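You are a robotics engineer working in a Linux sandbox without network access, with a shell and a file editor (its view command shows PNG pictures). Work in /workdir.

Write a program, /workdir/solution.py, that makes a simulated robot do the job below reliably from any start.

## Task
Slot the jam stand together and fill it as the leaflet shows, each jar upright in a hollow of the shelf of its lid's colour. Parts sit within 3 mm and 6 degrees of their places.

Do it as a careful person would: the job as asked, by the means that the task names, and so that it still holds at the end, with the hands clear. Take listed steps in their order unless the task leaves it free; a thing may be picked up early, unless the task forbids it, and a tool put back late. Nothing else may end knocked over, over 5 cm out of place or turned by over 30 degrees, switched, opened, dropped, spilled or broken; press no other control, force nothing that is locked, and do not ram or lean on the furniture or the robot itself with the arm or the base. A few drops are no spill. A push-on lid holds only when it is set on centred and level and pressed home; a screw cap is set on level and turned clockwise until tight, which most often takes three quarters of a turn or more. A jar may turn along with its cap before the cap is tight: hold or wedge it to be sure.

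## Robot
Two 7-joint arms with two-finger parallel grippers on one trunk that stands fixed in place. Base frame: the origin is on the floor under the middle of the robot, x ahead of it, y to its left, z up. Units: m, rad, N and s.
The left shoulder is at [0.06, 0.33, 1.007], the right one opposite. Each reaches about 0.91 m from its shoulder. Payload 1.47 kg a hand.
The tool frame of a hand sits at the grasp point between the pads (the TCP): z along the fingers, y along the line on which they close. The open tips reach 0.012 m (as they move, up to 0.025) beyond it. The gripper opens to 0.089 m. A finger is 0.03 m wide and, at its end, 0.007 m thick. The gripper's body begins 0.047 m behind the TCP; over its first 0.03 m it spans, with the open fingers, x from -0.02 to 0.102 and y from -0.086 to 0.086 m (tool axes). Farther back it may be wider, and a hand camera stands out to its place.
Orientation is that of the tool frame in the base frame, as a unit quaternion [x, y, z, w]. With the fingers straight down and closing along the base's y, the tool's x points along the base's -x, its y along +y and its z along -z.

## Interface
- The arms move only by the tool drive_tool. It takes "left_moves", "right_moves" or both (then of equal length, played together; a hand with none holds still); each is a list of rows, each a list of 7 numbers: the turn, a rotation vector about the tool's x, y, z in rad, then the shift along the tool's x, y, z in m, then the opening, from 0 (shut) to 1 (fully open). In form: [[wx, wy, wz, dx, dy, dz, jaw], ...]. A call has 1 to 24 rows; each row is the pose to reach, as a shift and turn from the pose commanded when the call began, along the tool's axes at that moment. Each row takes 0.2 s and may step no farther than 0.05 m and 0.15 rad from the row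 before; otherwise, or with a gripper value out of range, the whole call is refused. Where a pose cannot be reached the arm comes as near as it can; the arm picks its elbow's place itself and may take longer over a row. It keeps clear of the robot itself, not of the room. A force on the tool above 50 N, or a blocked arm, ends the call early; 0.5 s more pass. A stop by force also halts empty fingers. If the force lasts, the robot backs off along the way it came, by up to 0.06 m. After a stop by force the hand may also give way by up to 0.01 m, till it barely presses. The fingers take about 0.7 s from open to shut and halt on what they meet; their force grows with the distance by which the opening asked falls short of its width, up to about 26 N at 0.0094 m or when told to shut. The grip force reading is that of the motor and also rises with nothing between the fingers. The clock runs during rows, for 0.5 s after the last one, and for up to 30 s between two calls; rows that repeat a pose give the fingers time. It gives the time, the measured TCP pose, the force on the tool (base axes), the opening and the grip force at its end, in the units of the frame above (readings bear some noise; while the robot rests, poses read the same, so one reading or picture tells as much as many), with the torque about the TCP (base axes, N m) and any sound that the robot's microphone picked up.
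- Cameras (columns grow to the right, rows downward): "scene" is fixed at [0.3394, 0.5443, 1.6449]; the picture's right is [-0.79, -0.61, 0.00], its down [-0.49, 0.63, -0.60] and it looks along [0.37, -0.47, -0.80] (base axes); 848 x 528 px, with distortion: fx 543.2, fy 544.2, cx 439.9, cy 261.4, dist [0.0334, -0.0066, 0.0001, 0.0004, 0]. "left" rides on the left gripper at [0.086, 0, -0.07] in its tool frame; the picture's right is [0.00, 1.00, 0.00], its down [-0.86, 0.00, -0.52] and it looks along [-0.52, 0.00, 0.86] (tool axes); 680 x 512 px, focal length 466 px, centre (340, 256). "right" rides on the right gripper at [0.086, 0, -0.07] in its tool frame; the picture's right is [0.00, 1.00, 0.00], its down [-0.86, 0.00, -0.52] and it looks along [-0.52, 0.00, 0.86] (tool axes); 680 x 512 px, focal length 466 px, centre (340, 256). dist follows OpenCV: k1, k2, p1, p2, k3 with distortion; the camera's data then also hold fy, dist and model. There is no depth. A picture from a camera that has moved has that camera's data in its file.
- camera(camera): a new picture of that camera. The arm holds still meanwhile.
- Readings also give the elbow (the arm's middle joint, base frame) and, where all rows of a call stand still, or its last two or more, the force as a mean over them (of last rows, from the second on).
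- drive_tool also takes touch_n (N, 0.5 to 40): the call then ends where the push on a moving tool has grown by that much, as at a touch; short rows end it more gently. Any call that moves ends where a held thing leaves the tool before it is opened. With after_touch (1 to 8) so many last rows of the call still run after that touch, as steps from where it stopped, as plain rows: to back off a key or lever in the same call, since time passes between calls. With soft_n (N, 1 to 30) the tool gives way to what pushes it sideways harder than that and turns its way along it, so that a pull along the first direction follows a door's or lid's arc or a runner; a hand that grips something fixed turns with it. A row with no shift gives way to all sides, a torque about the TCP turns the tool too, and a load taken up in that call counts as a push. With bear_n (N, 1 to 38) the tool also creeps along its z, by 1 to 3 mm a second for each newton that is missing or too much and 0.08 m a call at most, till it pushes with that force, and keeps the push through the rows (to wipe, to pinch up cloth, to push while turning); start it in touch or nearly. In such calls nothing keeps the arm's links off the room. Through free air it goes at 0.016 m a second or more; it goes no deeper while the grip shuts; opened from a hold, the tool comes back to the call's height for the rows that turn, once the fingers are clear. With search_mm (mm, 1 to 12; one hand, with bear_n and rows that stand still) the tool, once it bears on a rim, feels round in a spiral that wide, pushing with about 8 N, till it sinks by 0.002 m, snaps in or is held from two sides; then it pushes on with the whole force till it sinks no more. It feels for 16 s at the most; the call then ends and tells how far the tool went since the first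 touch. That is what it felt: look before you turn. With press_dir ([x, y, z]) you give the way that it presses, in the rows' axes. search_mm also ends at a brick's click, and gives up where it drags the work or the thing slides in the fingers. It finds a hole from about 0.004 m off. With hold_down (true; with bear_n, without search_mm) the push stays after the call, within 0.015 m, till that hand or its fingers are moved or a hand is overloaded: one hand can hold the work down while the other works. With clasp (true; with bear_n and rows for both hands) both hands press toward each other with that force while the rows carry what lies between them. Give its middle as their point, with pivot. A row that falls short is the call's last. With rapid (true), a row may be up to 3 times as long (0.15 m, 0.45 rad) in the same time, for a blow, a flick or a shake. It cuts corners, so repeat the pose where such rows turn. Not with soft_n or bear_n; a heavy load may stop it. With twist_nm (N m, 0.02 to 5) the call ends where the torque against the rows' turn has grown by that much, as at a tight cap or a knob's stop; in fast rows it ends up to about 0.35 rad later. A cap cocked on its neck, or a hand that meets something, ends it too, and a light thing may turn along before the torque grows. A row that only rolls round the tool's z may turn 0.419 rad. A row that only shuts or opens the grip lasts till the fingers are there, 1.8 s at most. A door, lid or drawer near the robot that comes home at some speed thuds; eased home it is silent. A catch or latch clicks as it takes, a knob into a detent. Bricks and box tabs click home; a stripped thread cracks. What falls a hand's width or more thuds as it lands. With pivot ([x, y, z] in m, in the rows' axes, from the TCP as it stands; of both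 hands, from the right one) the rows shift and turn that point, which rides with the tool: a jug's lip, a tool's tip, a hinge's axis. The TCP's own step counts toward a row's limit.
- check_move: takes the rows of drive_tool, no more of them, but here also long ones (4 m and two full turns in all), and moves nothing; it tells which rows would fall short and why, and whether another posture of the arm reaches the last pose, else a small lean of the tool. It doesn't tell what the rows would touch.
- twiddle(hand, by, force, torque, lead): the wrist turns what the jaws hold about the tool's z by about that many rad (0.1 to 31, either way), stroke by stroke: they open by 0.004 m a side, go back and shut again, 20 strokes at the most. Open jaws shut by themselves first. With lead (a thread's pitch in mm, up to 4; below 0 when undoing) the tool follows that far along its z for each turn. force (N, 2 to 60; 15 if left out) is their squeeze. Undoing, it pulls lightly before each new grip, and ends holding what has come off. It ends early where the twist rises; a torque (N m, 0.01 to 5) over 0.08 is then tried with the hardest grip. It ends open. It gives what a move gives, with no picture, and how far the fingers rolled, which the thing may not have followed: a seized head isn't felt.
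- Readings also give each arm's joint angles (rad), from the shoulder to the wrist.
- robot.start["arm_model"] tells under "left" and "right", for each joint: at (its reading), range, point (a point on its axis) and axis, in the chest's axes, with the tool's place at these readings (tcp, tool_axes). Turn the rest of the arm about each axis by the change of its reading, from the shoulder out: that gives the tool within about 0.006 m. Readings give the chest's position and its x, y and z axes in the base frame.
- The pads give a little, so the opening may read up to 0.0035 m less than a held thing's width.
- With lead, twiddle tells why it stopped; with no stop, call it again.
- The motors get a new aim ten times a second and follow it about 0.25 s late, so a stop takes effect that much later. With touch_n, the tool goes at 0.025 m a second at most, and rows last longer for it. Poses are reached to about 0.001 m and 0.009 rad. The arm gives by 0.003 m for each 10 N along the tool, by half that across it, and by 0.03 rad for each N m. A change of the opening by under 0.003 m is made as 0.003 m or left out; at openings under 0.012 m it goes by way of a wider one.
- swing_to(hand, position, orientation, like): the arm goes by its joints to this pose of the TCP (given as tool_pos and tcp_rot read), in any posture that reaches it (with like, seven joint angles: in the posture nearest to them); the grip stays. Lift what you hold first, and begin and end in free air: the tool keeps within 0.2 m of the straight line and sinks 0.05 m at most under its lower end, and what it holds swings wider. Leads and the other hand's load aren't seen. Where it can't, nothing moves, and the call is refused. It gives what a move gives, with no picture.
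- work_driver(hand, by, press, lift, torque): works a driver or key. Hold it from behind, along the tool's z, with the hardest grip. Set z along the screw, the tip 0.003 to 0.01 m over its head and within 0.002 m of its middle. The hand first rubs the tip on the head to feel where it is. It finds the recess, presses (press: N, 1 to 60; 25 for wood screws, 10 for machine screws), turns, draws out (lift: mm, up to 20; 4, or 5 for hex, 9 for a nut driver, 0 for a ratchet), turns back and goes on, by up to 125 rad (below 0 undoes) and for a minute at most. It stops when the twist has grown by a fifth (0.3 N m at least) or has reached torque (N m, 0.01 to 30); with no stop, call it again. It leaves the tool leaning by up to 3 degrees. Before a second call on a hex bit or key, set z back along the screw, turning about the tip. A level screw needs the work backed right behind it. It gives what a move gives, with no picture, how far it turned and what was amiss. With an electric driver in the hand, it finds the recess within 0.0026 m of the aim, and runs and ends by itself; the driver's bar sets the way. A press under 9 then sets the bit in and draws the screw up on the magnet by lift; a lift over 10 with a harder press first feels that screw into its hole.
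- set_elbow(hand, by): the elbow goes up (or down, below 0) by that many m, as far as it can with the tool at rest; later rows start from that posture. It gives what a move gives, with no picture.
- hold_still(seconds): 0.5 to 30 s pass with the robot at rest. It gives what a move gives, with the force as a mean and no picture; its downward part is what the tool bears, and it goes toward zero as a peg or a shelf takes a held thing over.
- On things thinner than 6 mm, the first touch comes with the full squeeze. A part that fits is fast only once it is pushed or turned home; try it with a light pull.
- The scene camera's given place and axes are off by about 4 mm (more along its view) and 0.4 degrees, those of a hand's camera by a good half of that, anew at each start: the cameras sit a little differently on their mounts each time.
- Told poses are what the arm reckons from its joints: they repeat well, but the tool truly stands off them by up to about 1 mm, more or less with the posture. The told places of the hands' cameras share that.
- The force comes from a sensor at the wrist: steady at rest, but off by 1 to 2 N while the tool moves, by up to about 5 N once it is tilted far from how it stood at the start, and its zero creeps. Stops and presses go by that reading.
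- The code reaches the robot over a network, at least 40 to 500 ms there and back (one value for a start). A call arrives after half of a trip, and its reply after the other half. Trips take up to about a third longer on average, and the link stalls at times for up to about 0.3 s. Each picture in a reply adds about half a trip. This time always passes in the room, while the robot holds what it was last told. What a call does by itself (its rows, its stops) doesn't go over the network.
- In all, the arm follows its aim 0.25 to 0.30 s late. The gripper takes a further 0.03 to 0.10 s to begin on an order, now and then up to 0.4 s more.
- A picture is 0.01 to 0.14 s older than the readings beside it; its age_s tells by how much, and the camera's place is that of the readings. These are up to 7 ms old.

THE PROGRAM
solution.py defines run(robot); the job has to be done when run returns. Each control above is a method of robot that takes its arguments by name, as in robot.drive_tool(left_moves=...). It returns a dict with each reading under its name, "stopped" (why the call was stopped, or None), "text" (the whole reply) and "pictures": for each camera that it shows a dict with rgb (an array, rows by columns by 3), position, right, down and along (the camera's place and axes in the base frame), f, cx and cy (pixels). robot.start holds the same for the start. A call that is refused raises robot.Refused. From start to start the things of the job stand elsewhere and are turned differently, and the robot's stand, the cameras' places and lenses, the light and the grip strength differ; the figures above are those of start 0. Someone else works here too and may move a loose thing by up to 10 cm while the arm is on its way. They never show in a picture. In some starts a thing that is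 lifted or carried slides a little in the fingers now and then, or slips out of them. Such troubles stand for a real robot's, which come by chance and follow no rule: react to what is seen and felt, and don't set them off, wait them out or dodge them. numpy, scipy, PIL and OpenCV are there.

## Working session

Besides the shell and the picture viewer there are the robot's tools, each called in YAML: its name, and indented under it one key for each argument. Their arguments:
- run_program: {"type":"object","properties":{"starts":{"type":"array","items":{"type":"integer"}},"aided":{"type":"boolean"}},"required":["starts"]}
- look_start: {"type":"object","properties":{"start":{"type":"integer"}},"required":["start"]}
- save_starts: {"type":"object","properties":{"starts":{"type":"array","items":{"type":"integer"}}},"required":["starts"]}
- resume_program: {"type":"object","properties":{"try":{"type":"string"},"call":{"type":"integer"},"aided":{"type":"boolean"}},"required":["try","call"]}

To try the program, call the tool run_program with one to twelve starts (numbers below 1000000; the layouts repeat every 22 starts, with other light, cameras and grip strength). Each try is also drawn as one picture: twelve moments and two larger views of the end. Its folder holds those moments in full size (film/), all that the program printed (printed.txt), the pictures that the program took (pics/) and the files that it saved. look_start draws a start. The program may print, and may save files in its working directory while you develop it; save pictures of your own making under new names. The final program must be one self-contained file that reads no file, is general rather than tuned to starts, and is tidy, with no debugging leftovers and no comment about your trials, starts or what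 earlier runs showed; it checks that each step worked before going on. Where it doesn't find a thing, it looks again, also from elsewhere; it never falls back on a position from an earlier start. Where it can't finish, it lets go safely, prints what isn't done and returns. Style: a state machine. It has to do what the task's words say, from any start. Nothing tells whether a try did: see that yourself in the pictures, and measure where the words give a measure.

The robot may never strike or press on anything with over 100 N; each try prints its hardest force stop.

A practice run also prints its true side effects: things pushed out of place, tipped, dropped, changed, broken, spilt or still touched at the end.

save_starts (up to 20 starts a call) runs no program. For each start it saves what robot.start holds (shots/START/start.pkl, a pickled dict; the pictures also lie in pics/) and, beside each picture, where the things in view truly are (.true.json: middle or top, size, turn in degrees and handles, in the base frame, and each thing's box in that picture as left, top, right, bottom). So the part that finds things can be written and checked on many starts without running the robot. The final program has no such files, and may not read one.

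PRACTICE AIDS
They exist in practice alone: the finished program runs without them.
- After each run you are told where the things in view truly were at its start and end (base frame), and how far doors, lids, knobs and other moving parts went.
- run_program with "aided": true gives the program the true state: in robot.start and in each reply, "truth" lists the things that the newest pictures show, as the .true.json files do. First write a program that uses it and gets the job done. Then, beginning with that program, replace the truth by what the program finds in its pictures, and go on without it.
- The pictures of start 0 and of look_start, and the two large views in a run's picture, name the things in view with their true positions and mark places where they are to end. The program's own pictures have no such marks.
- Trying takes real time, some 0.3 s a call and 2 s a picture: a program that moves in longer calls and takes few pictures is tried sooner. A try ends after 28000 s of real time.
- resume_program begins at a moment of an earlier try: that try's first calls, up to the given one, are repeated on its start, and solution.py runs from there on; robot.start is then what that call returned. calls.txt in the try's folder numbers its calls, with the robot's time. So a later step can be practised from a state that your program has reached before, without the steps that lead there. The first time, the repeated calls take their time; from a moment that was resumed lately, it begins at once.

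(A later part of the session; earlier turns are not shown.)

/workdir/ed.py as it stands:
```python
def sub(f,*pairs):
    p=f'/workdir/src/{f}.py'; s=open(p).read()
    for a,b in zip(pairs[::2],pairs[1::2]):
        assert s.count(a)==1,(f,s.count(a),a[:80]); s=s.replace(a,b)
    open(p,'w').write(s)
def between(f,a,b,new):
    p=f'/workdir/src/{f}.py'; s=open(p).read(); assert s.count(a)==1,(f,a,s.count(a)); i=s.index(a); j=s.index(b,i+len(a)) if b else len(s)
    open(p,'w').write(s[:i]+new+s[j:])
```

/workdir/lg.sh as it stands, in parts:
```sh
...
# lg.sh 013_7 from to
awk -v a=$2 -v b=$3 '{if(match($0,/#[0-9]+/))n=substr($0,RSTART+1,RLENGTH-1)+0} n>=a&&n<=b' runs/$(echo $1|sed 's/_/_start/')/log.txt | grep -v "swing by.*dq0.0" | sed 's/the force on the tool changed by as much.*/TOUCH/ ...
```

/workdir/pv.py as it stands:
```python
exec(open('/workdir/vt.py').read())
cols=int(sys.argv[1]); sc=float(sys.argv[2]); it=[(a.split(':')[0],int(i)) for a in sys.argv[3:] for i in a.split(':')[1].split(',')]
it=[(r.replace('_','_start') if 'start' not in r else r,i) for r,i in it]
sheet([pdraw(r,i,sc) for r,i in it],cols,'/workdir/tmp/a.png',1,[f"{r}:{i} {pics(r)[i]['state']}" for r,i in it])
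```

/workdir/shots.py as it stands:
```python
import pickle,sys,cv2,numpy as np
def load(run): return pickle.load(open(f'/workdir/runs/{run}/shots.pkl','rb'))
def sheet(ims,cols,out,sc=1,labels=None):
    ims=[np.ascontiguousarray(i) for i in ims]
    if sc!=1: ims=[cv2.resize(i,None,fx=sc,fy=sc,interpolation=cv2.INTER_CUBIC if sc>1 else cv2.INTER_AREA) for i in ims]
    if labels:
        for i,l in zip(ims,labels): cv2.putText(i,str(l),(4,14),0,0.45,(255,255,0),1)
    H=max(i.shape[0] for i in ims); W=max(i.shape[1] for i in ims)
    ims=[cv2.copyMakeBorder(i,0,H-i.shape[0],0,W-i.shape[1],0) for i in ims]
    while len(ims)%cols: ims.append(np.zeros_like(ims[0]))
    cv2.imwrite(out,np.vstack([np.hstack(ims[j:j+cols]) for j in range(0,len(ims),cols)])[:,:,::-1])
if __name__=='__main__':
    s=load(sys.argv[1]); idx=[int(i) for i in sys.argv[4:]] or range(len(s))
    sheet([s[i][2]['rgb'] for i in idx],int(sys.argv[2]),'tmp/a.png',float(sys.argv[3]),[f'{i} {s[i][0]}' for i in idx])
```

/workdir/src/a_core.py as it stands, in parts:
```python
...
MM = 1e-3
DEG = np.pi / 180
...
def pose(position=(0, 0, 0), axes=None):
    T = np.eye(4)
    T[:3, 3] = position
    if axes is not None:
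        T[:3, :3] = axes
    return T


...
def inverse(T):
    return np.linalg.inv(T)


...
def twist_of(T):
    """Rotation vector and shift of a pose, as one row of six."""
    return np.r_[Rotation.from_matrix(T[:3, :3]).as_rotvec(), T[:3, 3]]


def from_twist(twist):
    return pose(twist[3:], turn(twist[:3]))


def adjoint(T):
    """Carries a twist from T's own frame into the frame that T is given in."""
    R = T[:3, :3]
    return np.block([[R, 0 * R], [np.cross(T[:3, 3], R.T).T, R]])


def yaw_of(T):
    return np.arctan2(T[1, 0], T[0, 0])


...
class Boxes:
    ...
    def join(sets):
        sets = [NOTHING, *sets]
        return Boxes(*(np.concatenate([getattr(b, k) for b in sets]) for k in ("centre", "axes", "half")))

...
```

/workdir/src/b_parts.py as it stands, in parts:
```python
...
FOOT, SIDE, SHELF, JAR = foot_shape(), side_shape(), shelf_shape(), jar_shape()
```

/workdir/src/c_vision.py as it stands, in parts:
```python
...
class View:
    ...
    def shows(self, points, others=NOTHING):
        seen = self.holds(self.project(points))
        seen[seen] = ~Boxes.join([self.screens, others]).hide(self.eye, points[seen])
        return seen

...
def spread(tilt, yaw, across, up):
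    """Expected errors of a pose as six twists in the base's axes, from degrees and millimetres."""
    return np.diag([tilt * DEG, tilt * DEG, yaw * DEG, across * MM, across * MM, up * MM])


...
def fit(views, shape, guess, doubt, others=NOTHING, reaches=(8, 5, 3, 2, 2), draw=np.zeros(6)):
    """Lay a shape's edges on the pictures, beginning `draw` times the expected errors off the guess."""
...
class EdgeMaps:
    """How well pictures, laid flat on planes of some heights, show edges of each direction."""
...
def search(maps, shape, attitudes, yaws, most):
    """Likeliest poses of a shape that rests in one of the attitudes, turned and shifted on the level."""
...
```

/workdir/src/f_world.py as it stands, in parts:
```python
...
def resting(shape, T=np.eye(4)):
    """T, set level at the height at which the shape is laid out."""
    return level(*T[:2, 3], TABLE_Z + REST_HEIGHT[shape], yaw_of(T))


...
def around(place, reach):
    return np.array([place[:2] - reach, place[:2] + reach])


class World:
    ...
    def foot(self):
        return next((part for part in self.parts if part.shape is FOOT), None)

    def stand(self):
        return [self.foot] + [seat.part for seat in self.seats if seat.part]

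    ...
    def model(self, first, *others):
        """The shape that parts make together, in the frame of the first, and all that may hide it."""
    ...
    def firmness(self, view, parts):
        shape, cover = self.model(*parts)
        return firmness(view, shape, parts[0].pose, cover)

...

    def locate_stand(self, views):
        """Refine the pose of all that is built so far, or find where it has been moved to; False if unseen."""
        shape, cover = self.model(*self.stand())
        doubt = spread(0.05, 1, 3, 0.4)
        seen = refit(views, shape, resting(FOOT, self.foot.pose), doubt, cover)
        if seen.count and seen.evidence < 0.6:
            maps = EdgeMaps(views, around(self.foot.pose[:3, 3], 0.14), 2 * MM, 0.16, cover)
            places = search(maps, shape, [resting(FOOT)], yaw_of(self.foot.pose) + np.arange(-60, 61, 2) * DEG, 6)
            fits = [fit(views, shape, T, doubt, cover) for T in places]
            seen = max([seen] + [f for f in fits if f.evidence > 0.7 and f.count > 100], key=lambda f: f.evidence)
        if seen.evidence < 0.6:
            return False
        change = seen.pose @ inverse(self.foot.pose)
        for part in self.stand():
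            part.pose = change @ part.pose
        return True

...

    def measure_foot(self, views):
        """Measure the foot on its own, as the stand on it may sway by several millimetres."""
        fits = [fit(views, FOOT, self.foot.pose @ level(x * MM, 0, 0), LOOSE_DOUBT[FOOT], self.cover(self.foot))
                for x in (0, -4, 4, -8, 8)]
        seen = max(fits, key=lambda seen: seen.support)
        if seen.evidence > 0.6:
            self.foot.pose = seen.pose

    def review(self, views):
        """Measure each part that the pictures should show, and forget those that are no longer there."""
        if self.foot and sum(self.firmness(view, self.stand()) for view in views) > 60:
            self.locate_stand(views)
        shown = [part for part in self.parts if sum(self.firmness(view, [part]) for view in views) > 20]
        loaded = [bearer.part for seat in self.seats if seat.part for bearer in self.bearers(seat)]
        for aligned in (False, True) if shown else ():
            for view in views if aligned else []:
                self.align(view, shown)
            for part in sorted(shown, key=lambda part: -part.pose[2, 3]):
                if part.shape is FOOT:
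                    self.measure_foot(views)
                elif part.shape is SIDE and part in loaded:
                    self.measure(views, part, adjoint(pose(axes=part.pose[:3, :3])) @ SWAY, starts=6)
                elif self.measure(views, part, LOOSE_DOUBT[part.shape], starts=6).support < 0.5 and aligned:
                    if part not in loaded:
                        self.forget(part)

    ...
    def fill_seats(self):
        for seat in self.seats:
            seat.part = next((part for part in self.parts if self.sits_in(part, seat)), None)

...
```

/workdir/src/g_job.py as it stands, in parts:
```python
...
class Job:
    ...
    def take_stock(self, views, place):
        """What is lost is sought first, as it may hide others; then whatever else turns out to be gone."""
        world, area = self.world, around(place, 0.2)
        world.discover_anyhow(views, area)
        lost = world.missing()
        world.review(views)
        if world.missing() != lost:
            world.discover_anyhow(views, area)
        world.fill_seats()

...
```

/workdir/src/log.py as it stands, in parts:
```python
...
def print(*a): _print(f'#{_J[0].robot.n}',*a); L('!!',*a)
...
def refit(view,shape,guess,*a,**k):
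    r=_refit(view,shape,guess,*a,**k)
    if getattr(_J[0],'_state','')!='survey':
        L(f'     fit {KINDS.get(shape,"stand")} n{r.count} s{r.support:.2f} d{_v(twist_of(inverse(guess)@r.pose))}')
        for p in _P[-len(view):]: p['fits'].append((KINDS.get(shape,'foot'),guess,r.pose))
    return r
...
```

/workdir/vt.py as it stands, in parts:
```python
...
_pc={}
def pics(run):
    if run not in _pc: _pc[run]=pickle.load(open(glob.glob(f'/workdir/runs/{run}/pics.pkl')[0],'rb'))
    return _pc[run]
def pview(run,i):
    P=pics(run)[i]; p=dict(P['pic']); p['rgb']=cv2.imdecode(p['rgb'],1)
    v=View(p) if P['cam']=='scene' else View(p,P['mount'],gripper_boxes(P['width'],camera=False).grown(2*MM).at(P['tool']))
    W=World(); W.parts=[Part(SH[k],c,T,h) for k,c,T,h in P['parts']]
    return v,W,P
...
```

```bash
cd /workdir && cat src/d_plan.py; python3 pv.py 2 1 026_23:40,39
```

```text
# ---------------------------------------------------------------- grasps

@dataclass(eq=False)
class Grasp:
    tool: np.ndarray        # the TCP in the part's frame
    opening: float          # to come down and to let go
    width: float            # what the shut gripper should read
    cost: float
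    in_hollow: bool = False


def waterline(depth, lean):
    """How far ahead of its lowest corner, and how far behind it, a dipped pad passes through a top face."""
    return min(30 * np.cos(lean), depth / max(np.tan(lean), 1e-3)), depth * np.tan(lean)


def dipped(x, y, depth, width, heading, lean):
    """The TCP at which the pads dip `depth` under a top face, evenly about x, y (millimetres)."""
    axes, way = hand_down(heading, lean), np.copysign(1, lean)
    ahead, behind = waterline(depth, abs(lean))
    corner = apply(level(x, y, -depth, heading), (way * (behind - ahead) / 2, 0, 0)) * MM
    return pose(corner + axes @ (way * 15 * MM, 0, -tip_reach(width * MM)), axes)


def side_grasps():
    """Across the thickness, best deep down and near the middle; else by the ends of the middle tab."""
    for way, lean, y, depth in itertools.product((-1, 1), (0, 15, 30, 45, 60), (-60, -25, 8, 35, 60), (20, 30, 40)):
        axes = hand_down(way * np.pi / 2, lean * DEG)
        z = max(z for colour, z in STEP_Z.items() if y > STEP_Y[colour] - 31) - depth
        tool = pose(np.array([0, y, z + 8]) * MM - (tip_reach(9 * MM) - 8 * MM) * axes[:, 2], axes)
        if z > 15 and hand_boxes(20 * MM).at(tool).clearance(SIDE.boxes) > 5 * MM:
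            cost = ((y - 10) / 60) ** 2 + ((lean - 20) / 60) ** 2 + (40 - depth) / 60 + 0.1 * (way > 0)
            yield Grasp(tool, 20 * MM, 9 * MM, cost)
    for heading, lean in itertools.product((0, np.pi), np.array([15, 30, 45]) * DEG):
        axes = hand_down(heading, lean)
        tips = (STEP_Z["orange"] + 1.2 + 4.5 * np.tan(lean)) * MM * UP
        yield Grasp(pose(tips - tip_reach(22 * MM) * axes[:, 2], axes), 30 * MM, 22 * MM, 0.8 + lean ** 2)


def fallen_side_grasps():
    """From either face: by the top step, aslant so that it can be stood up, or from edge to edge."""
    for way in (-1, 1):
        face = pose((way * 4.5 * MM, 0, 0), np.array([(0, 0, 1), (0, -way, 0), (way, 0, 0)]).T)
        for heading, lean in ((np.pi, 60), (np.pi, 45), (np.pi, 30), (np.pi, 15), (0, -25), (0, -15)):
            tool = face @ dipped(82 if lean != 60 else 84, -way * 61, 7, 61, heading, lean * DEG)
            yield Grasp(tool, 69 * MM, 61 * MM, 1.5 + ((45 - abs(lean)) / 40) ** 2)
        for heading, lean in itertools.product((-np.pi / 2, np.pi / 2), np.array([0, 20, 40]) * DEG):
            for z, y, width, cost in ((40, 0, 80, 1.0), (32.5, -28, 65, 1.3), (20, -61, 64, 2.0)):
                tool = face @ dipped(z, -way * y, 7, width, heading, lean)
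                if pad_boxes((width + 8) * MM).at(tool).clearance(SIDE.boxes) > MM:
                    yield Grasp(tool, (width + 8) * MM, width * MM, cost + lean ** 2)


def shelf_grasps():
    """Across the width; else by the wall in front of a hollow, or, least firmly, from one hollow to another."""
    for heading, lean in itertools.product((0, np.pi), np.array([0, 20, 30, 42, 55]) * DEG):
        for x in (-58, -29, 0, 29, 58):
            yield Grasp(dipped(x, 0, 8.5, 58, heading, lean), 70 * MM, 58 * MM, (x / 70) ** 2 + 0.5 * lean ** 2)
        wall = 10 if lean else 16
        pinches = [(x, wall / 2 - 29, wall, heading, 0.3 + 1.2 * lean + (x / 40) ** 2) for x in HOLLOW_X]
        spans = [(0, 79, 3 + lean)] if lean else [(-29, 31.5, 0.6), (29, 31.5, 0.6)]
        pinches += [(x, 0, width, heading + np.pi / 2, cost) for x, width, cost in spans]
        for x, y, width, way, cost in pinches:
            yield Grasp(dipped(x, y, 5.2, width, way, lean), min(width + 12, 86) * MM, width * MM, cost, True)


def fallen_shelf_grasps():
    """Across the width from underneath, across the thickness from a long edge, or from corner to corner."""
    ways = [(180, 5, 8.5, 58, 0), (-90, 29, 20, 10, 0.5), *((roll, -3, 8.5, 58, 3) for roll in (-20, 20, 160, 200))]
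    for roll, top, depth, width, cost in ways:
        face = pose(-SHELF_THICKNESS / 2 * MM * UP, turn((roll * DEG, 0, 0))) @ pose(top * MM * UP)
        for x, heading, lean in itertools.product((-70, -30, 30, 70), (0, np.pi), np.array([0, 25, 45]) * DEG):
            yield Grasp(face @ dipped(x, 0, depth, width, heading, lean), (width + 12) * MM, width * MM,
                        cost + (x / 70) ** 2 + 0.5 * lean ** 2)


def round_jar(depth, lean, beyond):
    """The TCP with the tips that far beyond the point of a jar's axis at a depth (millimetres, degrees)."""
    axes = hand_down(0, lean * DEG)
    return pose(-depth * MM * UP - (tip_reach(38 * MM) - beyond * MM) * axes[:, 2], axes)


def jar_grasps():
    """By the lid; a fallen jar from any side by the lid, the middle or the glass, or from end to end."""
    for lean in (10, 20, 30, 40, 50):
        yield Grasp(round_jar(12, lean, 12), 47 * MM, 37.5 * MM, ((lean - 20) / 50) ** 2)
    for depth, lean in itertools.product((6, 20, 33), range(-160, 181, 20)):
        if 8 < depth + 6 * np.cos(lean * DEG) < 30 or 60 < abs(lean) < 120:
            yield Grasp(round_jar(depth, lean, 6), 47 * MM, 37.5 * MM, 2)
    for roll in (-np.pi / 2, np.pi / 2):
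        yield Grasp(round_jar(JAR_HEIGHT / 2, 90, 4) @ level(0, 0, 0, roll), 51 * MM, JAR_HEIGHT * MM, 2.5)


GRASPS = {SIDE: [*side_grasps(), *fallen_side_grasps()], SHELF: [*shelf_grasps(), *fallen_shelf_grasps()],
          JAR: list(jar_grasps())}
SYMMETRY = {FOOT: 1, SIDE: 1, SHELF: 2, JAR: 24}


@dataclass(eq=False)
class Push:
    """A way to move one spot of a seated part with the shut fingers; all in the part's frame."""
    spot: np.ndarray
    way: np.ndarray
    tools: list             # TCP poses that stand off by PUSH_GAP
    force: float
    beyond: float           # how much farther than its place the spot is driven


PUSH_GAP = 3 * MM


def pushes(tops, sunk, half_length):
    """Down on the top spots, and sideways level with the first of them or in their hollows (millimetres)."""
    def tools(x, y, z, depth, headings):
        return [level(0, 0, z * MM) @ dipped(x, y, depth, 0, heading * DEG, lean * DEG)
                for heading in headings for lean in (0, 20, 40)]

    off = PUSH_GAP / MM
    for x, y, z in tops:
        yield Push(np.array([x, y, z]) * MM, -UP, tools(x, y, z + sunk + off, sunk, range(0, 360, 45)), 22, 0.03)
    _, y, z = tops[0]
    for way in (-1, 1):
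        sideways = tools(-way * (half_length + 7 + off), y, z, 8, (-90, 90))
        sideways += [dipped(x + way * (18.7 - off - sum(waterline(4.5, lean)) / 2), y, 4.5, 0, np.pi * (way > 0), lean)
                     for x, _, _ in tops for lean in (20 * DEG, 35 * DEG) if sunk]
        yield Push(np.array([0, y, z]) * MM, np.array([way, 0, 0]), sideways, 10, 0.2 * MM)


PUSHES = {SIDE: list(pushes([(0, STEP_Y[c], STEP_Z[c] + STEM + CROWN) for c in ("purple", "red")], 0.5, 4.5)),
          SHELF: list(pushes([(x, 0, 0) for x in HOLLOW_X[::2]], HOLLOW_DEPTH, 110))}


def way_out(tool):
    """The steepest direction along the pads: the way to come and go without brushing what they grip."""
    way = UP - tool[2, 1] * tool[:3, 1]
    return way / np.linalg.norm(way)


def effort(kinematics, tool, opening, obstacles):
    """How hard and how tight it is to come down to a tool pose; infinite where it can't be done."""
    if tool[2, 2] > -0.2 or abs(wrap(heading_of(tool) - kinematics.bearing(tool[:3, 3]))) > 2.6:
        return np.inf
    low, high = kinematics.best(tool), kinematics.best(moved(tool, 0.025 * UP))
    if low is None or high is None:
        return np.inf
    strain, _, elbow, wrist = low
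    hand = gripper_boxes(opening)
    room = min(hand.at(moved(tool, rise * way_out(tool))).clearance(obstacles, 8 * MM) for rise in (0, 0.025, 0.06))
    arm = Boxes.join([rod(elbow, wrist, 0.05), rod(wrist, apply(tool, (0, 0, -0.2)), 0.05)])
    if room < 0.8 * MM or arm.clearance(obstacles) < 5 * MM:
        return np.inf
    return max(strain, high[0]) + 1.5 * MM / room + 2 * tool[2, 1] ** 2


def ways_round(T, count):
    return [T @ level(0, 0, 0, 2 * np.pi * k / count) for k in range(count)]


def easiest(kinematics, shape, T, grasp, obstacles):
    """(effort, pose) for the easiest of the ways round in which a shape can be taken to lie at T."""
    ways = ways_round(T, SYMMETRY[shape])
    return min(((effort(kinematics, P @ grasp.tool, grasp.opening, obstacles), P) for P in ways),
               key=lambda way: way[0])


SWING_HEIGHT = 1.1
STAND_BACK = 0.11


def backed(tool, distance):
    return tool @ pose((0, 0, -distance))


def leave_room(grasps, way):
    """Whether two hands can hold a part at once, the second that way round, and each can draw back from it."""
    a, b = (gripper_boxes(grasp.opening) for grasp in grasps)
    return all(a.at(backed(grasps[0].tool, p)).clearance(b.at(way @ backed(grasps[1].tool, q))) > 7 * MM
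               for p, q in ((0, 0), (0.03, 0), (0, 0.03), (0.07, 0), (0, 0.07)))


def meeting(arms, tools, place):
    """(strain, pose) for a part that two arms hold over a place, from their own sides, by tools in its frame."""
    across = UP[[0, 2, 1]] * np.sign(arms[1].shoulder[1])
    facing = Rotation.align_vectors([across], [tools[0][:3, 2] - tools[1][:3, 2]])[0].as_matrix()
    best = np.inf, None
    for roll in np.arange(0, 360, 15) * DEG:
        T = pose((*place, SWING_HEIGHT + 0.06), turn(roll * across) @ facing) @ pose(-(tools[0] + tools[1])[:3, 3] / 2)
        stops = [(arm, T @ backed(tool, back)) for arm, tool in zip(arms, tools) for back in (0, STAND_BACK)]
        postures = [arm.best(stop) if stop[2, 3] > SWING_HEIGHT else None for arm, stop in stops]
        if all(postures):
            best = min(best, (sum(posture[0] for posture in postures) / 2, T), key=lambda way: way[0])
    return best


# ---------------------------------------------------------------- routes

def route(kinematics, start, goal, body, obstacles):
    """Poses that lead up, across and down, as low as leaves the body room; the wrist never winds up."""
    ends = start, goal
    away = [wrap(heading_of(T) - kinematics.bearing(T[:3, 3])) for T in ends]
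    leans = [pose(axes=turn(-heading_of(T) * UP) @ T[:3, :3]) for T in ends]

    def on_the_way(share, z):
        place = np.append(start[:2, 3] + share * (goal[:2, 3] - start[:2, 3]), z)
        heading = kinematics.bearing(place) + away[0] + share * (away[1] - away[0])
        return kinematics.within_reach(level(*place, heading) @ blend(*leans, share))

    count = 2 + int(np.linalg.norm(goal[:2, 3] - start[:2, 3]) / 0.02 + abs(away[1] - away[0]) / 0.15)
    for height in max(start[2, 3], goal[2, 3]) + np.arange(0, 0.2, 0.015):
        across = [on_the_way(share, height) for share in np.linspace(0, 1, count)]
        if all(body.at(T).clearance(obstacles, 0.015) >= 0.015 for T in across):
            break
    up = [on_the_way(0, z) for z in np.arange(start[2, 3] + 0.02, height, 0.02)]
    down = [on_the_way(1, z) for z in np.arange(height - 0.02, goal[2, 3], -0.02)]
    return [*up, across[0], *across, across[-1], *down, goal]


CAMERA_PLACE = np.array([0.085, 0.0, -0.07])
CAMERA_PITCH = 31 * DEG


def viewpoint(kinematics, target, offset, heading, obstacles):
    """A tool pose from which the camera looks at the target, from as near that offset as there is room."""
    bearing = kinematics.bearing(target)
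    for back in sorted(np.arange(-0.2, 0.6, 0.04), key=abs):
        sight = offset - apply(level(0, 0, 0, bearing), (back, 0, 0))
        slant = Rotation.from_quat([*np.cross(UP, sight), np.linalg.norm(sight) + sight[2]]).as_matrix()
        axes = slant @ hand_down(bearing + heading, CAMERA_PITCH)
        tool = pose(target + sight - axes @ CAMERA_PLACE, axes)
        posture = kinematics.best(tool)
        if posture and posture[0] < 0.6 and gripper_boxes(FULL_OPENING).at(tool).clearance(obstacles) > 0.02:
            return tool
    return None
```

View /workdir/tmp/a.png

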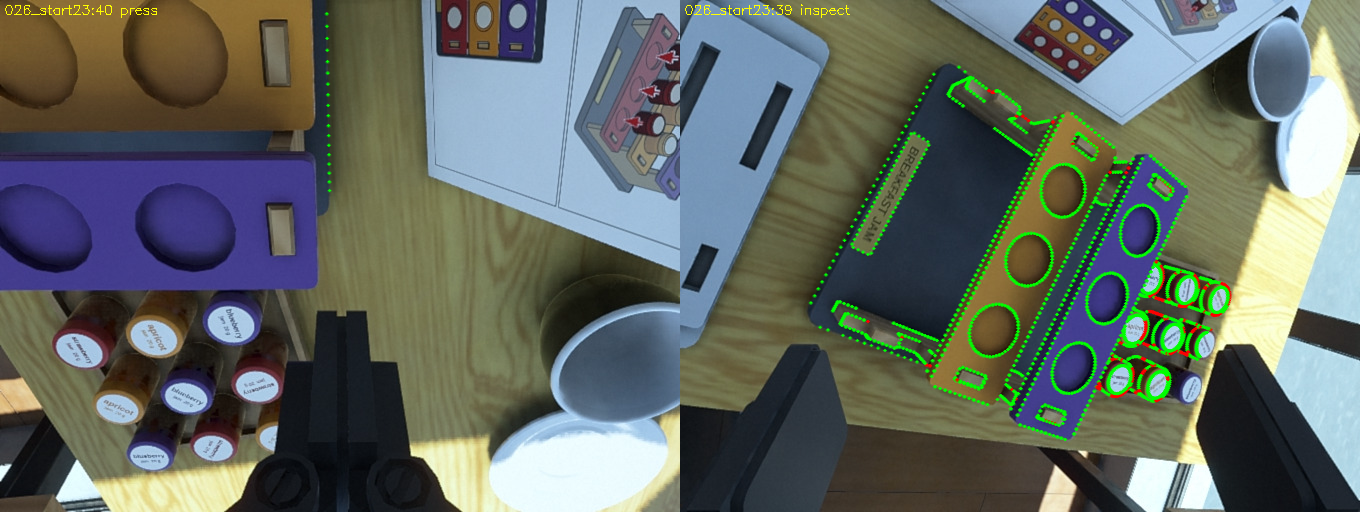

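```bash
cd /workdir && sed -n '/^def tip_reach/,/^class Kinematics/p' src/a_core.py | head -60; for r in 026_start31 026_start33 026_start30 026_start23 018_start* 015_start*; do for d in runs/$r; do awk -v r=$d '/^!! press/{p=$0;n=0;on=1} on&&/ T(3|10) /{s[n++]=$0} /^INSPECT/{if(on&&s[1]~/T10/){print r,p; print "   ",s[0]; print "   ",s[1]}; on=0; delete s} ' $d/log.txt; done; done | sed 's/the force on the tool changed by as much.*/TOUCH/' | cut -c1-130 | head -90
```

```text
def tip_reach(opening):
    """How far the finger tips stand beyond the TCP at an opening."""
    return np.sqrt(0.0547 ** 2 - (opening / 2 - 0.0095) ** 2) - 0.030


def pad_boxes(opening):
    w, t = opening / 2 / MM, tip_reach(opening) / MM
    return Boxes.of([(-15, 15, s * w, s * (w + 7), t - 40, t) for s in (-1, 1)])


def hand_boxes(opening, camera=True):
    """All of the gripper but its pads."""
    w, t = opening / 2 / MM, tip_reach(opening) / MM
    elbow = 55 + 0.72 * w
    spans = [(-23, 34, -52, 52, -85, -47), (-37, 37, -52, 52, -150, -85), (-38, 38, -53, 53, -190, -150),
             (-58, -30, -18, 18, -122, -83)]
    if camera:
        spans += [(72, 109, -15, 15, -101, -65), (34, 80, -6, 6, -130, -88)]
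    for s in (-1, 1):
        spans += [(-8, 8, s * (w + 7), s * (w + 13), t - 42, t - 11),
                  (-16, 16, s * (w + 1), s * (w + 18), -50, t - 40),
                  (-7, 7, s * (w + 18), s * (w + 30), -50, t - 46),
                  (-7, 7, s * (w + 18), s * elbow, -92, t - 57)]
    return Boxes.of(spans)


def gripper_boxes(opening, camera=True):
    return Boxes.join([pad_boxes(opening), hand_boxes(opening, camera)])


# ---------------------------------------------------------------- arm kinematics

UPPER_ARM = np.array([0.0525, 0.0, 0.293])
FOREARM = np.array([-0.0775, 0.0, 0.3425])
WRIST_TO_TCP = np.array([-0.076, 0.0, 0.2468])
STRAIGHT_ELBOW = np.arctan2(UPPER_ARM[0], UPPER_ARM[2]) - np.arctan2(FOREARM[0], FOREARM[2])


class Kinematics:
runs/026_start31 !! press [('1.7', 'purple shelf', 1)]
      #224 t426 r n1 T3 at[774.0 -162.2 891.4] err[0.0 -0.1 -0.7] F[0.8 0.3 -0.1] w0.0  
      #225 t428 r n1 T10 at[775.0 -158.7 892.1] err[0.7 -1.4 0.0] F[0.7 -1.2 0.0] w0.0  
runs/026_start31 !! press [('1.7', 'purple shelf', 1)]
      #240 t459 r n1 T3 at[774.3 -162.5 892.1] err[0.3 -0.3 0.1] F[0.9 0.3 0.0] w0.0  
      #241 t460 r n1 T10 at[774.9 -158.6 892.1] err[0.5 -1.3 0.0] F[-0.1 -1.8 -0.1] w0.0  
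runs/026_start31 !! press [('1.6', 'purple shelf', 1)]
      #256 t493 r n1 T3 at[774.1 -161.8 891.9] err[0.2 0.1 -0.2] F[1.0 0.0 0.4] w0.0  
      #257 t494 r n1 T10 at[774.5 -158.6 892.6] err[0.2 -1.5 0.4] F[0.3 -1.5 0.1] w0.0  
runs/026_start33 !! press [('1.8', 'purple shelf', -1)]
      #160 t302 r n1 T3 at[649.3 -362.7 888.3] err[-0.5 -0.1 0.3] F[-0.2 0.6 1.0] w0.0  
      #161 t304 r n1 T10 at[645.5 -360.2 888.4] err[0.3 0.4 0.4] F[0.0 0.2 2.5] w0.0  
runs/026_start33 !! press [('2.7', 'purple shelf', -1)]
      #176 t334 r n1 T3 at[586.2 -334.8 895.7] err[-0.5 -0.4 -0.2] F[0.0 0.9 0.4] w0.0  
      #177 t335 r n1 T10 at[581.4 -332.2 895.8] err[0.1 -0.2 -0.1] F[0.9 0.6 0.5] w0.0  
runs/026_start33 !! press [('1.9', 'purple shelf', -1)]
      #306 t571 r n1 T3 at[649.8 -362.7 888.6] err[-0.1 0.3 0.3] F[0.0 0.4 -0.5] w0.0  
      #307 t572 r n1 T10 at[645.4 -361.3 889.1] err[0.1 -0.4 0.8] F[1.2 0.1 0.1] w0.0  
runs/026_start30 !! press [('1.8', 'purple shelf', -1)]
      #176 t347 r n1 T3 at[677.5 25.9 895.0] err[0.2 -0.5 -0.2] F[0.3 -0.5 0.3] w0.0  
      #177 t348 r n1 T10 at[673.0 25.0 895.4] err[0.4 0.1 0.3] F[1.4 0.6 1.1] w0.0  
runs/026_start30 !! press [('12.3', 'purple shelf', 1)]
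      #253 t540 l n1 T3 at[515.0 -24.1 888.5] err[0.3 -0.4 0.9] F[0.0 -0.2 1.6] w0.0  
      #254 t542 l n1 T10 at[527.6 -20.6 888.7] err[-1.8 -1.5 1.1] F[-4.0 -1.1 4.2] w0.0  
runs/026_start30 !! press [('9.3', 'purple shelf', 1)]
      #313 t667 r n1 T3 at[515.6 -24.9 887.1] err[-0.1 -0.2 -0.4] F[0.3 -0.3 0.3] w0.0  
      #314 t669 r n1 T10 at[527.2 -21.3 888.1] err[-0.4 -0.4 0.6] F[-3.0 -0.5 1.3] w0.0  
runs/026_start30 !! press [('11.8', 'purple shelf', -1)]
      #330 t712 r n1 T3 at[686.3 29.6 895.0] err[0.2 0.2 0.7] F[0.9 -0.3 0.3] w0.0  
      #331 t714 r n1 T10 at[672.3 24.8 894.1] err[0.5 -0.1 -0.3] F[1.6 0.0 -0.1] w0.0  
runs/026_start23 !! press [('1.7', 'purple shelf', 1)]
      #178 t321 r n1 T3 at[622.6 -77.8 889.3] err[-0.1 -0.0 1.0] F[-1.2 -0.1 2.6] w0.0  
      #179 t322 r n1 T10 at[618.0 -78.4 889.2] err[0.2 -0.1 0.9] F[0.6 -0.4 2.4] w0.0  
runs/026_start23 !! press [('2.3', 'purple shelf', 1)]
      #195 t356 r n1 T3 at[623.3 -76.9 889.3] err[-0.0 0.5 0.7] F[-1.0 0.0 1.2] w0.0  TOUCH
      #196 t357 r n1 T10 at[618.0 -77.7 889.4] err[0.1 0.3 0.4] F[-0.7 0.2 0.4] w0.0  
runs/026_start23 !! press [('3.0', 'purple shelf', 1)]
      #212 t391 r n1 T3 at[624.5 -77.3 889.3] err[0.6 -0.0 1.0] F[-0.5 -0.2 1.4] w0.0  
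      #213 t392 r n1 T10 at[618.6 -78.0 889.1] err[0.8 -0.0 0.8] F[0.6 -0.7 2.6] w0.0  
runs/018_start1 !! press [('2.0', 'purple shelf', -1)]
      #180 t324 r n1 T3 at[622.6 -76.1 889.2] err[0.1 0.0 0.7] F[-0.3 0.0 1.9] w0.0  
      #181 t325 r n1 T10 at[617.7 -76.8 889.1] err[0.4 -0.1 0.6] F[1.1 -0.1 2.1] w0.0  
runs/018_start1 !! press [('1.6', 'purple shelf', -1)]
      #197 t359 r n1 T3 at[622.0 -76.5 889.1] err[0.2 -0.2 0.6] F[-0.1 0.2 1.4] w0.0  
      #198 t360 r n1 T10 at[617.6 -77.1 889.2] err[0.5 -0.2 0.7] F[0.7 -0.3 1.9] w0.0  
runs/018_start1 !! press [('1.6', 'purple shelf', -1)]
      #518 t934 r n1 T3 at[621.7 -75.9 889.6] err[0.0 0.2 1.0] F[-0.6 0.0 0.1] w0.0  TOUCH
      #519 t935 r n1 T10 at[617.5 -76.6 889.4] err[0.5 0.0 -0.2] F[0.7 -0.2 0.0] w0.0  
runs/018_start14 !! press [('2.6', 'purple shelf', -1)]
      #178 t311 l n1 T3 at[681.6 -29.1 892.9] err[0.7 0.5 0.7] F[-0.4 0.4 0.2] w0.0  
      #179 t312 l n1 T10 at[680.5 -34.3 892.7] err[0.5 1.1 0.5] F[-0.4 0.4 0.1] w0.0  
runs/018_start14 !! press [('1.8', 'purple shelf', -1)]
      #202 t355 l n1 T3 at[680.4 -30.7 892.2] err[-0.5 -0.0 0.1] F[-0.6 0.1 -0.2] w0.0  
      #203 t356 l n1 T10 at[680.0 -35.1 892.4] err[-0.1 0.5 0.3] F[0.1 0.7 -0.1] w0.0  
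runs/018_start17 !! press [('1.6', 'purple shelf', -1)]
      #197 t355 r n1 T3 at[690.3 -109.2 888.1] err[0.0 -0.0 -0.2] F[0.1 -0.1 -0.1] w0.0  
      #198 t357 r n1 T10 at[690.0 -104.2 888.7] err[0.2 0.2 0.4] F[1.1 -1.3 1.2] w0.0  
runs/018_start19 !! press [('3.5', 'purple shelf', -1)]
      #176 t320 r n1 T3 at[673.0 -216.8 888.6] err[0.2 0.1 0.1] F[0.4 -0.2 0.3] w0.0  
      #177 t321 r n1 T10 at[666.3 -217.3 889.2] err[0.3 -0.3 0.8] F[0.9 -0.1 0.2] w0.0  
runs/018_start19 !! press [('1.7', 'purple shelf', -1)]
      #234 t426 r n1 T3 at[671.1 -216.1 888.6] err[0.2 0.5 0.4] F[0.5 -0.2 0.5] w0.0  
      #235 t427 r n1 T10 at[666.6 -216.7 888.6] err[0.6 -0.0 0.4] F[1.0 -0.2 0.4] w0.0  
runs/015_start11 !! press [('6.8', 'side', 1)]
      #143 t324 r n1 T3 at[471.8 -281.8 890.7] err[0.2 -0.2 0.4] F[-0.1 -0.6 2.1] w0.0  
      #144 t326 r n1 T10 at[462.0 -277.5 891.1] err[-0.5 -0.0 0.2] F[0.0 -1.3 1.1] w0.0  
runs/015_start11 !! press [('1.8', 'purple shelf', 1)]
      #259 t554 r n1 T3 at[650.0 -363.2 888.8] err[-0.2 -0.3 0.3] F[0.2 -0.8 0.4] w0.0  
      #260 t555 r n1 T10 at[645.7 -361.5 889.2] err[0.0 -0.7 0.7] F[0.5 -0.8 0.6] w0.0  
runs/015_start12 !! press [('1.6', 'purple shelf', -1)]
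      #182 t334 l n1 T3 at[722.2 48.5 892.1] err[0.3 -0.1 0.2] F[-0.4 0.9 1.2] w0.0  
      #183 t335 l n1 T10 at[717.8 47.5 892.7] err[0.6 -0.5 0.8] F[-0.2 1.2 1.3] w0.0  
runs/015_start9 !! press [('2.4', 'purple shelf', -1)]
      #194 t433 r n1 T3 at[775.2 -163.7 892.0] err[0.3 0.4 -0.3] F[0.5 0.2 1.7] w0.0  
      #195 t434 r n1 T10 at[775.7 -158.7 892.3] err[0.4 -0.2 -0.0] F[0.8 -0.2 1.5] w0.0  
```

```bash
cd /workdir; ls runs/*/pics.pkl | wc -l; ls runs/*/pics.pkl | cut -d/ -f2 | tr '\n' ' '; nproc; python3 - <<'E'
exec(open('/workdir/vt.py').read())
P=pics('026_start30')[28]
for t in P['truth'][:4]: print(t)
E
cat ed.py
```

```text
75
011_start1 011_start4 011_start5 011_start8 012_start10 012_start11 012_start12 012_start13 012_start15 012_start18 012_start2 012_start3 012_start6 012_start7 012_start9 013_start0 013_start10 013_start15 013_start7 014_start1 014_start11 014_start2 014_start3 014_start5 014_start7 014_start8 014_start9 015_start11 015_start12 015_start16 015_start18 015_start20 015_start4 015_start6 015_start9 016_start10 016_start13 016_start14 016_start17 016_start19 016_start21 017_start0 017_start10 017_start13 017_start14 017_start17 017_start21 018_start0 018_start1 018_start10 018_start13 018_start14 018_start15 018_start17 018_start19 018_start21 018_start8 020_start13 023_start13 024_start13 025_start22 025_start24 025_start25 025_start27 025_start29 026_start23 026_start26 026_start28 026_start30 026_start31 026_start32 026_start33 026_start34 026_start36 026_start40 2
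{'name': 'slate foot', 'centre': [0.647, -0.046, 0.76], 'size': [0.23, 0.21, 0.02], 'yaw': 18.0, 'tilt': 0, 'foot_top_z': [0.75, 0.77]}
{'name': 'stepped side', 'centre': [0.739, -0.017, 0.817], 'size': [0.009, 0.183, 0.117], 'yaw': 17.0, 'tilt': 1, 'foot_top_z': [0.758, 0.875]}
{'name': 'stepped side', 'centre': [0.556, -0.075, 0.817], 'size': [0.009, 0.183, 0.117], 'yaw': 17.0, 'tilt': 1, 'foot_top_z': [0.758, 0.875]}
{'name': 'red jar shelf', 'centre': [0.602, 0.341, 0.768], 'size': [0.22, 0.058, 0.01], 'yaw': 4.0, 'tilt': 0, 'foot_top_z': [0.763, 0.773]}
def sub(f,*pairs):
    p=f'/workdir/src/{f}.py'; s=open(p).read()
    for a,b in zip(pairs[::2],pairs[1::2]):
        assert s.count(a)==1,(f,s.count(a),a[:80]); s=s.replace(a,b)
    open(p,'w').write(s)
def between(f,a,b,new):
    p=f'/workdir/src/{f}.py'; s=open(p).read(); assert s.count(a)==1,(f,a,s.count(a)); i=s.index(a); j=s.index(b,i+len(a)) if b else len(s)
    open(p,'w').write(s[:i]+new+s[j:])
```

```bash
cd /workdir && cp -r src old/src_026 && cat > tmp/r1.py <<'E'
# replay INSPECT reviews offline: python3 tmp/r1.py 026_start30 ...
import sys; sys.path.insert(0,'/workdir')
exec(open('/workdir/vt.py').read())
E=[];S=[]
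for run in sys.argv[1:]:
    P=pics(run); i=0; out=[]
    while i<len(P):
        j=i
        while j<len(P) and P[j]['state']=='inspect' and j-i<3: j+=1
        if j==i: i+=1; continue
        views=[pview(run,k)[0] for k in range(i,j)]; W=pview(run,i)[1]; W.fill_seats(); n=len(W.stand()); np_=len(W.parts)
        tr={}
        for k in range(i,j):
            for t in P[k]['truth'] or []: tr[t['name']]=t
        if hasattr(W,'register'): W.register(views)
        W.review(views); W.fill_seats()
        shape,cover=W.model(*W.stand()); sup=fit(views,shape,W.foot.pose,spread(.01,.01,.1,.1),cover,(3,2)).support
        errs=[]
        for s in W.seats:
            if s.part and s.shape is SHELF and s.colour+' jar shelf' in tr and 'slate foot' in tr:
                d=(s.part.pose[:3,3]-W.foot.pose[:3,3])-(np.array(tr[s.colour+' jar shelf']['centre'])-tr['slate foot']['centre']+[0,0,-.005])
                errs.append(W.foot.pose[:3,:3].T@d*1e3)
        E+=errs; S.append(sup)
        out.append(f"{i}:s{sup:.2f} e{max([np.linalg.norm(e) for e in errs] or [0]):.1f}"+(f' LOST{n-len(W.stand())},{np_-len(W.parts)}' if n!=len(W.stand()) or np_!=len(W.parts) else ''))
        i=j
    print(run,' '.join(out),flush=True); _pc.clear()
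E=np.array(E); print('mean',E.mean(0),'rms',np.sqrt((E**2).mean(0)),'support',np.mean(S))
E
(python3 tmp/r1.py $(ls -d runs/026_* | cut -d/ -f2) > tmp/r1a.txt &  python3 tmp/r1.py $(ls -d runs/018_* | cut -d/ -f2) > tmp/r1b.txt; wait); cat tmp/r1a.txt tmp/r1b.txt
```

```text
026_start23 28:s0.88 e1.2 37:s0.92 e1.7 41:s0.91 e0.9 45:s0.91 e1.6 49:s0.92 e1.4 58:s0.91 e1.2 115:s0.92 e0.7
026_start26 28:s0.92 e0.5 37:s0.91 e0.7 46:s0.91 e1.1 103:s0.92 e1.0
026_start28 28:s0.84 e0.9 37:s0.87 e1.2 48:s0.88 e1.2 110:s0.89 e1.2
026_start30 28:s0.67 e0.5 37:s0.67 e0.8 41:s0.78 e1.3 55:s0.67 e13.5 59:s0.66 e14.4 LOST1,0 68:s0.67 e11.7 72:s0.84 e4.2 76:s0.44 e0.0 LOST4,1
026_start31 28:s0.94 e0.6 37:s0.94 e0.6 46:s0.94 e0.9 50:s0.94 e0.8 54:s0.94 e0.7 58:s0.94 e0.9 62:s0.94 e0.8 119:s0.94 e1.2
026_start32 28:s0.88 e0.4 43:s0.91 e0.7 52:s0.92 e0.7 109:s0.93 e0.8
026_start33 36:s0.89 e0.6 40:s0.89 e0.8 44:s0.90 e1.1 53:s0.92 e1.1 57:s0.91 e0.9 66:s0.92 e1.2 70:s0.93 e0.8 74:s0.93 e1.0 136:s0.93 e0.7
026_start34 28:s0.91 e0.7 37:s0.93 e0.3 46:s0.95 e1.1 103:s0.95 e1.0
026_start36 28:s0.93 e0.4 37:s0.92 e0.6 46:s0.92 e0.5 103:s0.93 e0.8
026_start40 29:s0.94 e0.6 44:s0.93 e0.6 48:s0.93 e0.6 52:s0.93 e1.0 61:s0.94 e1.1 118:s0.93 e1.0
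mean [-0.73 -0.01 -0.14] rms [3.13 0.67 0.79] support 0.8853484
018_start0 36:s0.92 e1.0 45:s0.93 e0.6 49:s0.93 e0.7 58:s0.95 e1.3 62:s0.95 e1.2 119:s0.94 e1.2
018_start1 28:s0.92 e1.0 37:s0.94 e0.8 41:s0.94 e1.1 45:s0.94 e0.6 54:s0.93 e0.8 75:s0.93 e0.9 119:s0.95 e0.8 123:s0.94 e0.8
018_start10 28:s0.90 e0.6 43:s0.92 e0.6 58:s0.93 e0.4 120:s0.92 e0.8
018_start13 28:s0.92 e0.7 37:s0.93 e0.7 46:s0.93 e0.6 103:s0.93 e0.7
018_start14 28:s0.94 e0.8 37:s0.94 e0.8 41:s0.94 e0.7 45:s0.94 e0.8 54:s0.95 e0.7 111:s0.95 e1.1
018_start15 31:s0.93 e0.5 46:s0.94 e0.3 55:s0.95 e0.4 59:s0.95 e0.7 121:s0.95 e0.5
018_start17 28:s0.93 e0.7 37:s0.93 e0.7 46:s0.93 e0.9 50:s0.93 e0.9 112:s0.93 e0.8
018_start19 28:s0.89 e1.2 37:s0.91 e0.8 41:s0.92 e1.0 50:s0.92 e1.0 54:s0.93 e1.3 116:s0.94 e1.1
018_start21 16:s0.95 e0.0 20:s0.95 e0.0 35:s0.93 e0.6 44:s0.94 e0.8 53:s0.95 e1.3 115:s0.95 e1.2
018_start8 28:s0.92 e0.4 37:s0.93 e0.4 46:s0.95 e0.9 103:s0.95 e0.6
mean [0.09 0.06 0.27] rms [0.44 0.38 0.45] support 0.9339437
```

```bash
cd /workdir && python3 - <<'E'
exec(open('/workdir/ed.py').read())
between('f_world','    def locate_stand(self, views):','    def measure_foot(self, views):','''    def find_stand(self, view):
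        """The fit of all that is built so far, where it stood or where it has been moved to."""
        shape, cover = self.model(*self.stand())
        doubt = spread(0.05, 1, 3, 0.4)
        seen = refit([view], shape, resting(FOOT, self.foot.pose), doubt, cover)
        if seen.evidence > 0.6 or not seen.count:
            return seen
        maps = EdgeMaps([view], around(self.foot.pose[:3, 3], 0.14), 2 * MM, 0.16, cover)
        places = search(maps, shape, [resting(FOOT)], yaw_of(self.foot.pose) + np.arange(-60, 61, 2) * DEG, 6)
        fits = [fit([view], shape, T, doubt, cover) for T in places]
        return max([seen] + [f for f in fits if f.evidence > 0.7 and f.count > 100], key=lambda f: f.evidence)

    def locate_stand(self, views):
        """Take the stand to where the pictures show it on average, and make them agree; False if unseen."""
        found = {view: seen.pose for view, seen in zip(views, map(self.find_stand, views)) if seen.evidence > 0.6}
        if found:
            was = self.foot.pose
            now = was @ from_twist(np.mean([twist_of(inverse(was) @ T) for T in found.values()], 0))
            for part in self.stand():
                part.pose = now @ inverse(was) @ part.pose
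            for view, T in found.items():
                view.told = now @ inverse(T) @ view.told
        return bool(found)

    def align(self, view, parts, doubt, **options):
        """Correct a view's camera pose by the parts that it shows."""
        shape, cover = self.model(*parts)
        T = parts[0].pose
        seen = refit([view], shape, T, adjoint(pose(view.eye - T[:3, 3])) @ doubt, cover, **options)
        if seen.evidence > 0.55:
            view.told = T @ inverse(seen.pose) @ view.told

    def register(self, views):
        """Take out the arm's errors, which differ by millimetres from one posture to the next."""
        of_stand = [view for view in views if self.foot and self.firmness(view, self.stand()) > 40]
        self.locate_stand(of_stand)
        for view in views:
            if view not in of_stand and self.parts and self.firmness(view, self.parts) > 100:
                self.align(view, self.parts, spread(0.1, 0.2, 2, 0.7))

''')
sub('f_world','''        if self.foot and sum(self.firmness(view, self.stand()) for view in views) > 60:
            self.locate_stand(views)
''','','self.align(view, shown)','self.align(view, shown, spread(0.1, 0.1, 0.4, 0.3), starts=0, reaches=(3, 2, 2))')
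sub('g_job','''        world, area = self.world, around(place, 0.2)
''','''        world, area = self.world, around(place, 0.2)
        world.register(views)
''')
E
(python3 tmp/r1.py $(ls -d runs/026_* | cut -d/ -f2) > tmp/r1a.txt &  python3 tmp/r1.py $(ls -d runs/018_* | cut -d/ -f2) > tmp/r1b.txt; wait); cat tmp/r1a.txt tmp/r1b.txt
```

```text
026_start23 28:s0.88 e1.1 37:s0.92 e1.7 41:s0.92 e0.9 45:s0.91 e1.7 49:s0.91 e1.3 58:s0.91 e1.1 115:s0.92 e0.7
026_start26 28:s0.92 e0.5 37:s0.91 e0.7 46:s0.91 e1.1 103:s0.91 e1.1
026_start28 28:s0.84 e0.7 37:s0.87 e1.0 48:s0.88 e1.1 110:s0.89 e1.2
026_start30 28:s0.90 e0.6 37:s0.92 e0.9 41:s0.92 e0.6 55:s0.94 e1.2 59:s0.92 e0.8 LOST1,0 68:s0.94 e0.9 72:s0.84 e4.2 76:s0.43 e0.0 LOST4,1
026_start31 28:s0.94 e0.7 37:s0.94 e0.7 46:s0.95 e1.0 50:s0.94 e0.7 54:s0.94 e0.7 58:s0.95 e0.8 62:s0.94 e0.8 119:s0.94 e1.0
026_start32 28:s0.92 e0.2 43:s0.91 e0.8 52:s0.92 e0.8 109:s0.93 e0.8
026_start33 36:s0.89 e0.6 40:s0.89 e1.0 44:s0.90 e1.1 53:s0.92 e1.1 57:s0.92 e0.8 66:s0.92 e1.2 70:s0.93 e0.8 74:s0.93 e1.1 136:s0.93 e0.6
026_start34 28:s0.91 e0.8 37:s0.93 e0.6 46:s0.95 e1.1 103:s0.95 e0.9
026_start36 28:s0.93 e0.3 37:s0.92 e0.5 46:s0.92 e0.6 103:s0.93 e0.6
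026_start40 29:s0.94 e0.5 44:s0.93 e0.8 48:s0.94 e0.8 52:s0.93 e1.0 61:s0.94 e0.9 118:s0.93 e0.9
mean [ 0.1  -0.15 -0.15] rms [0.5  0.48 0.67] support 0.9102824
018_start0 36:s0.92 e1.0 45:s0.93 e0.6 49:s0.93 e0.4 58:s0.94 e0.7 62:s0.95 e1.0 119:s0.94 e1.0
018_start1 28:s0.92 e1.0 37:s0.94 e0.8 41:s0.94 e1.0 45:s0.94 e0.6 54:s0.93 e1.0 75:s0.93 e0.9 119:s0.95 e0.9 123:s0.94 e0.6
018_start10 28:s0.90 e0.4 43:s0.92 e0.7 58:s0.93 e0.7 120:s0.92 e0.8
018_start13 28:s0.92 e0.8 37:s0.93 e0.8 46:s0.93 e0.7 103:s0.93 e0.7
018_start14 28:s0.94 e1.0 37:s0.94 e0.8 41:s0.94 e0.7 45:s0.94 e0.9 54:s0.95 e0.5 111:s0.95 e0.7
018_start15 31:s0.93 e0.6 46:s0.94 e0.3 55:s0.95 e0.4 59:s0.95 e0.8 121:s0.95 e0.5
018_start17 28:s0.93 e0.7 37:s0.92 e0.8 46:s0.93 e0.8 50:s0.93 e0.9 112:s0.94 e0.8
018_start19 28:s0.89 e1.0 37:s0.91 e0.6 41:s0.91 e0.8 50:s0.92 e0.8 54:s0.92 e0.9 116:s0.94 e1.0
018_start21 16:s0.95 e0.0 20:s0.95 e0.0 35:s0.93 e0.6 44:s0.94 e0.7 53:s0.95 e0.8 115:s0.95 e0.9
018_start8 28:s0.92 e0.4 37:s0.93 e0.3 46:s0.95 e0.8 103:s0.95 e0.8
mean [ 0.12 -0.    0.09] rms [0.42 0.37 0.31] support 0.9339176
```

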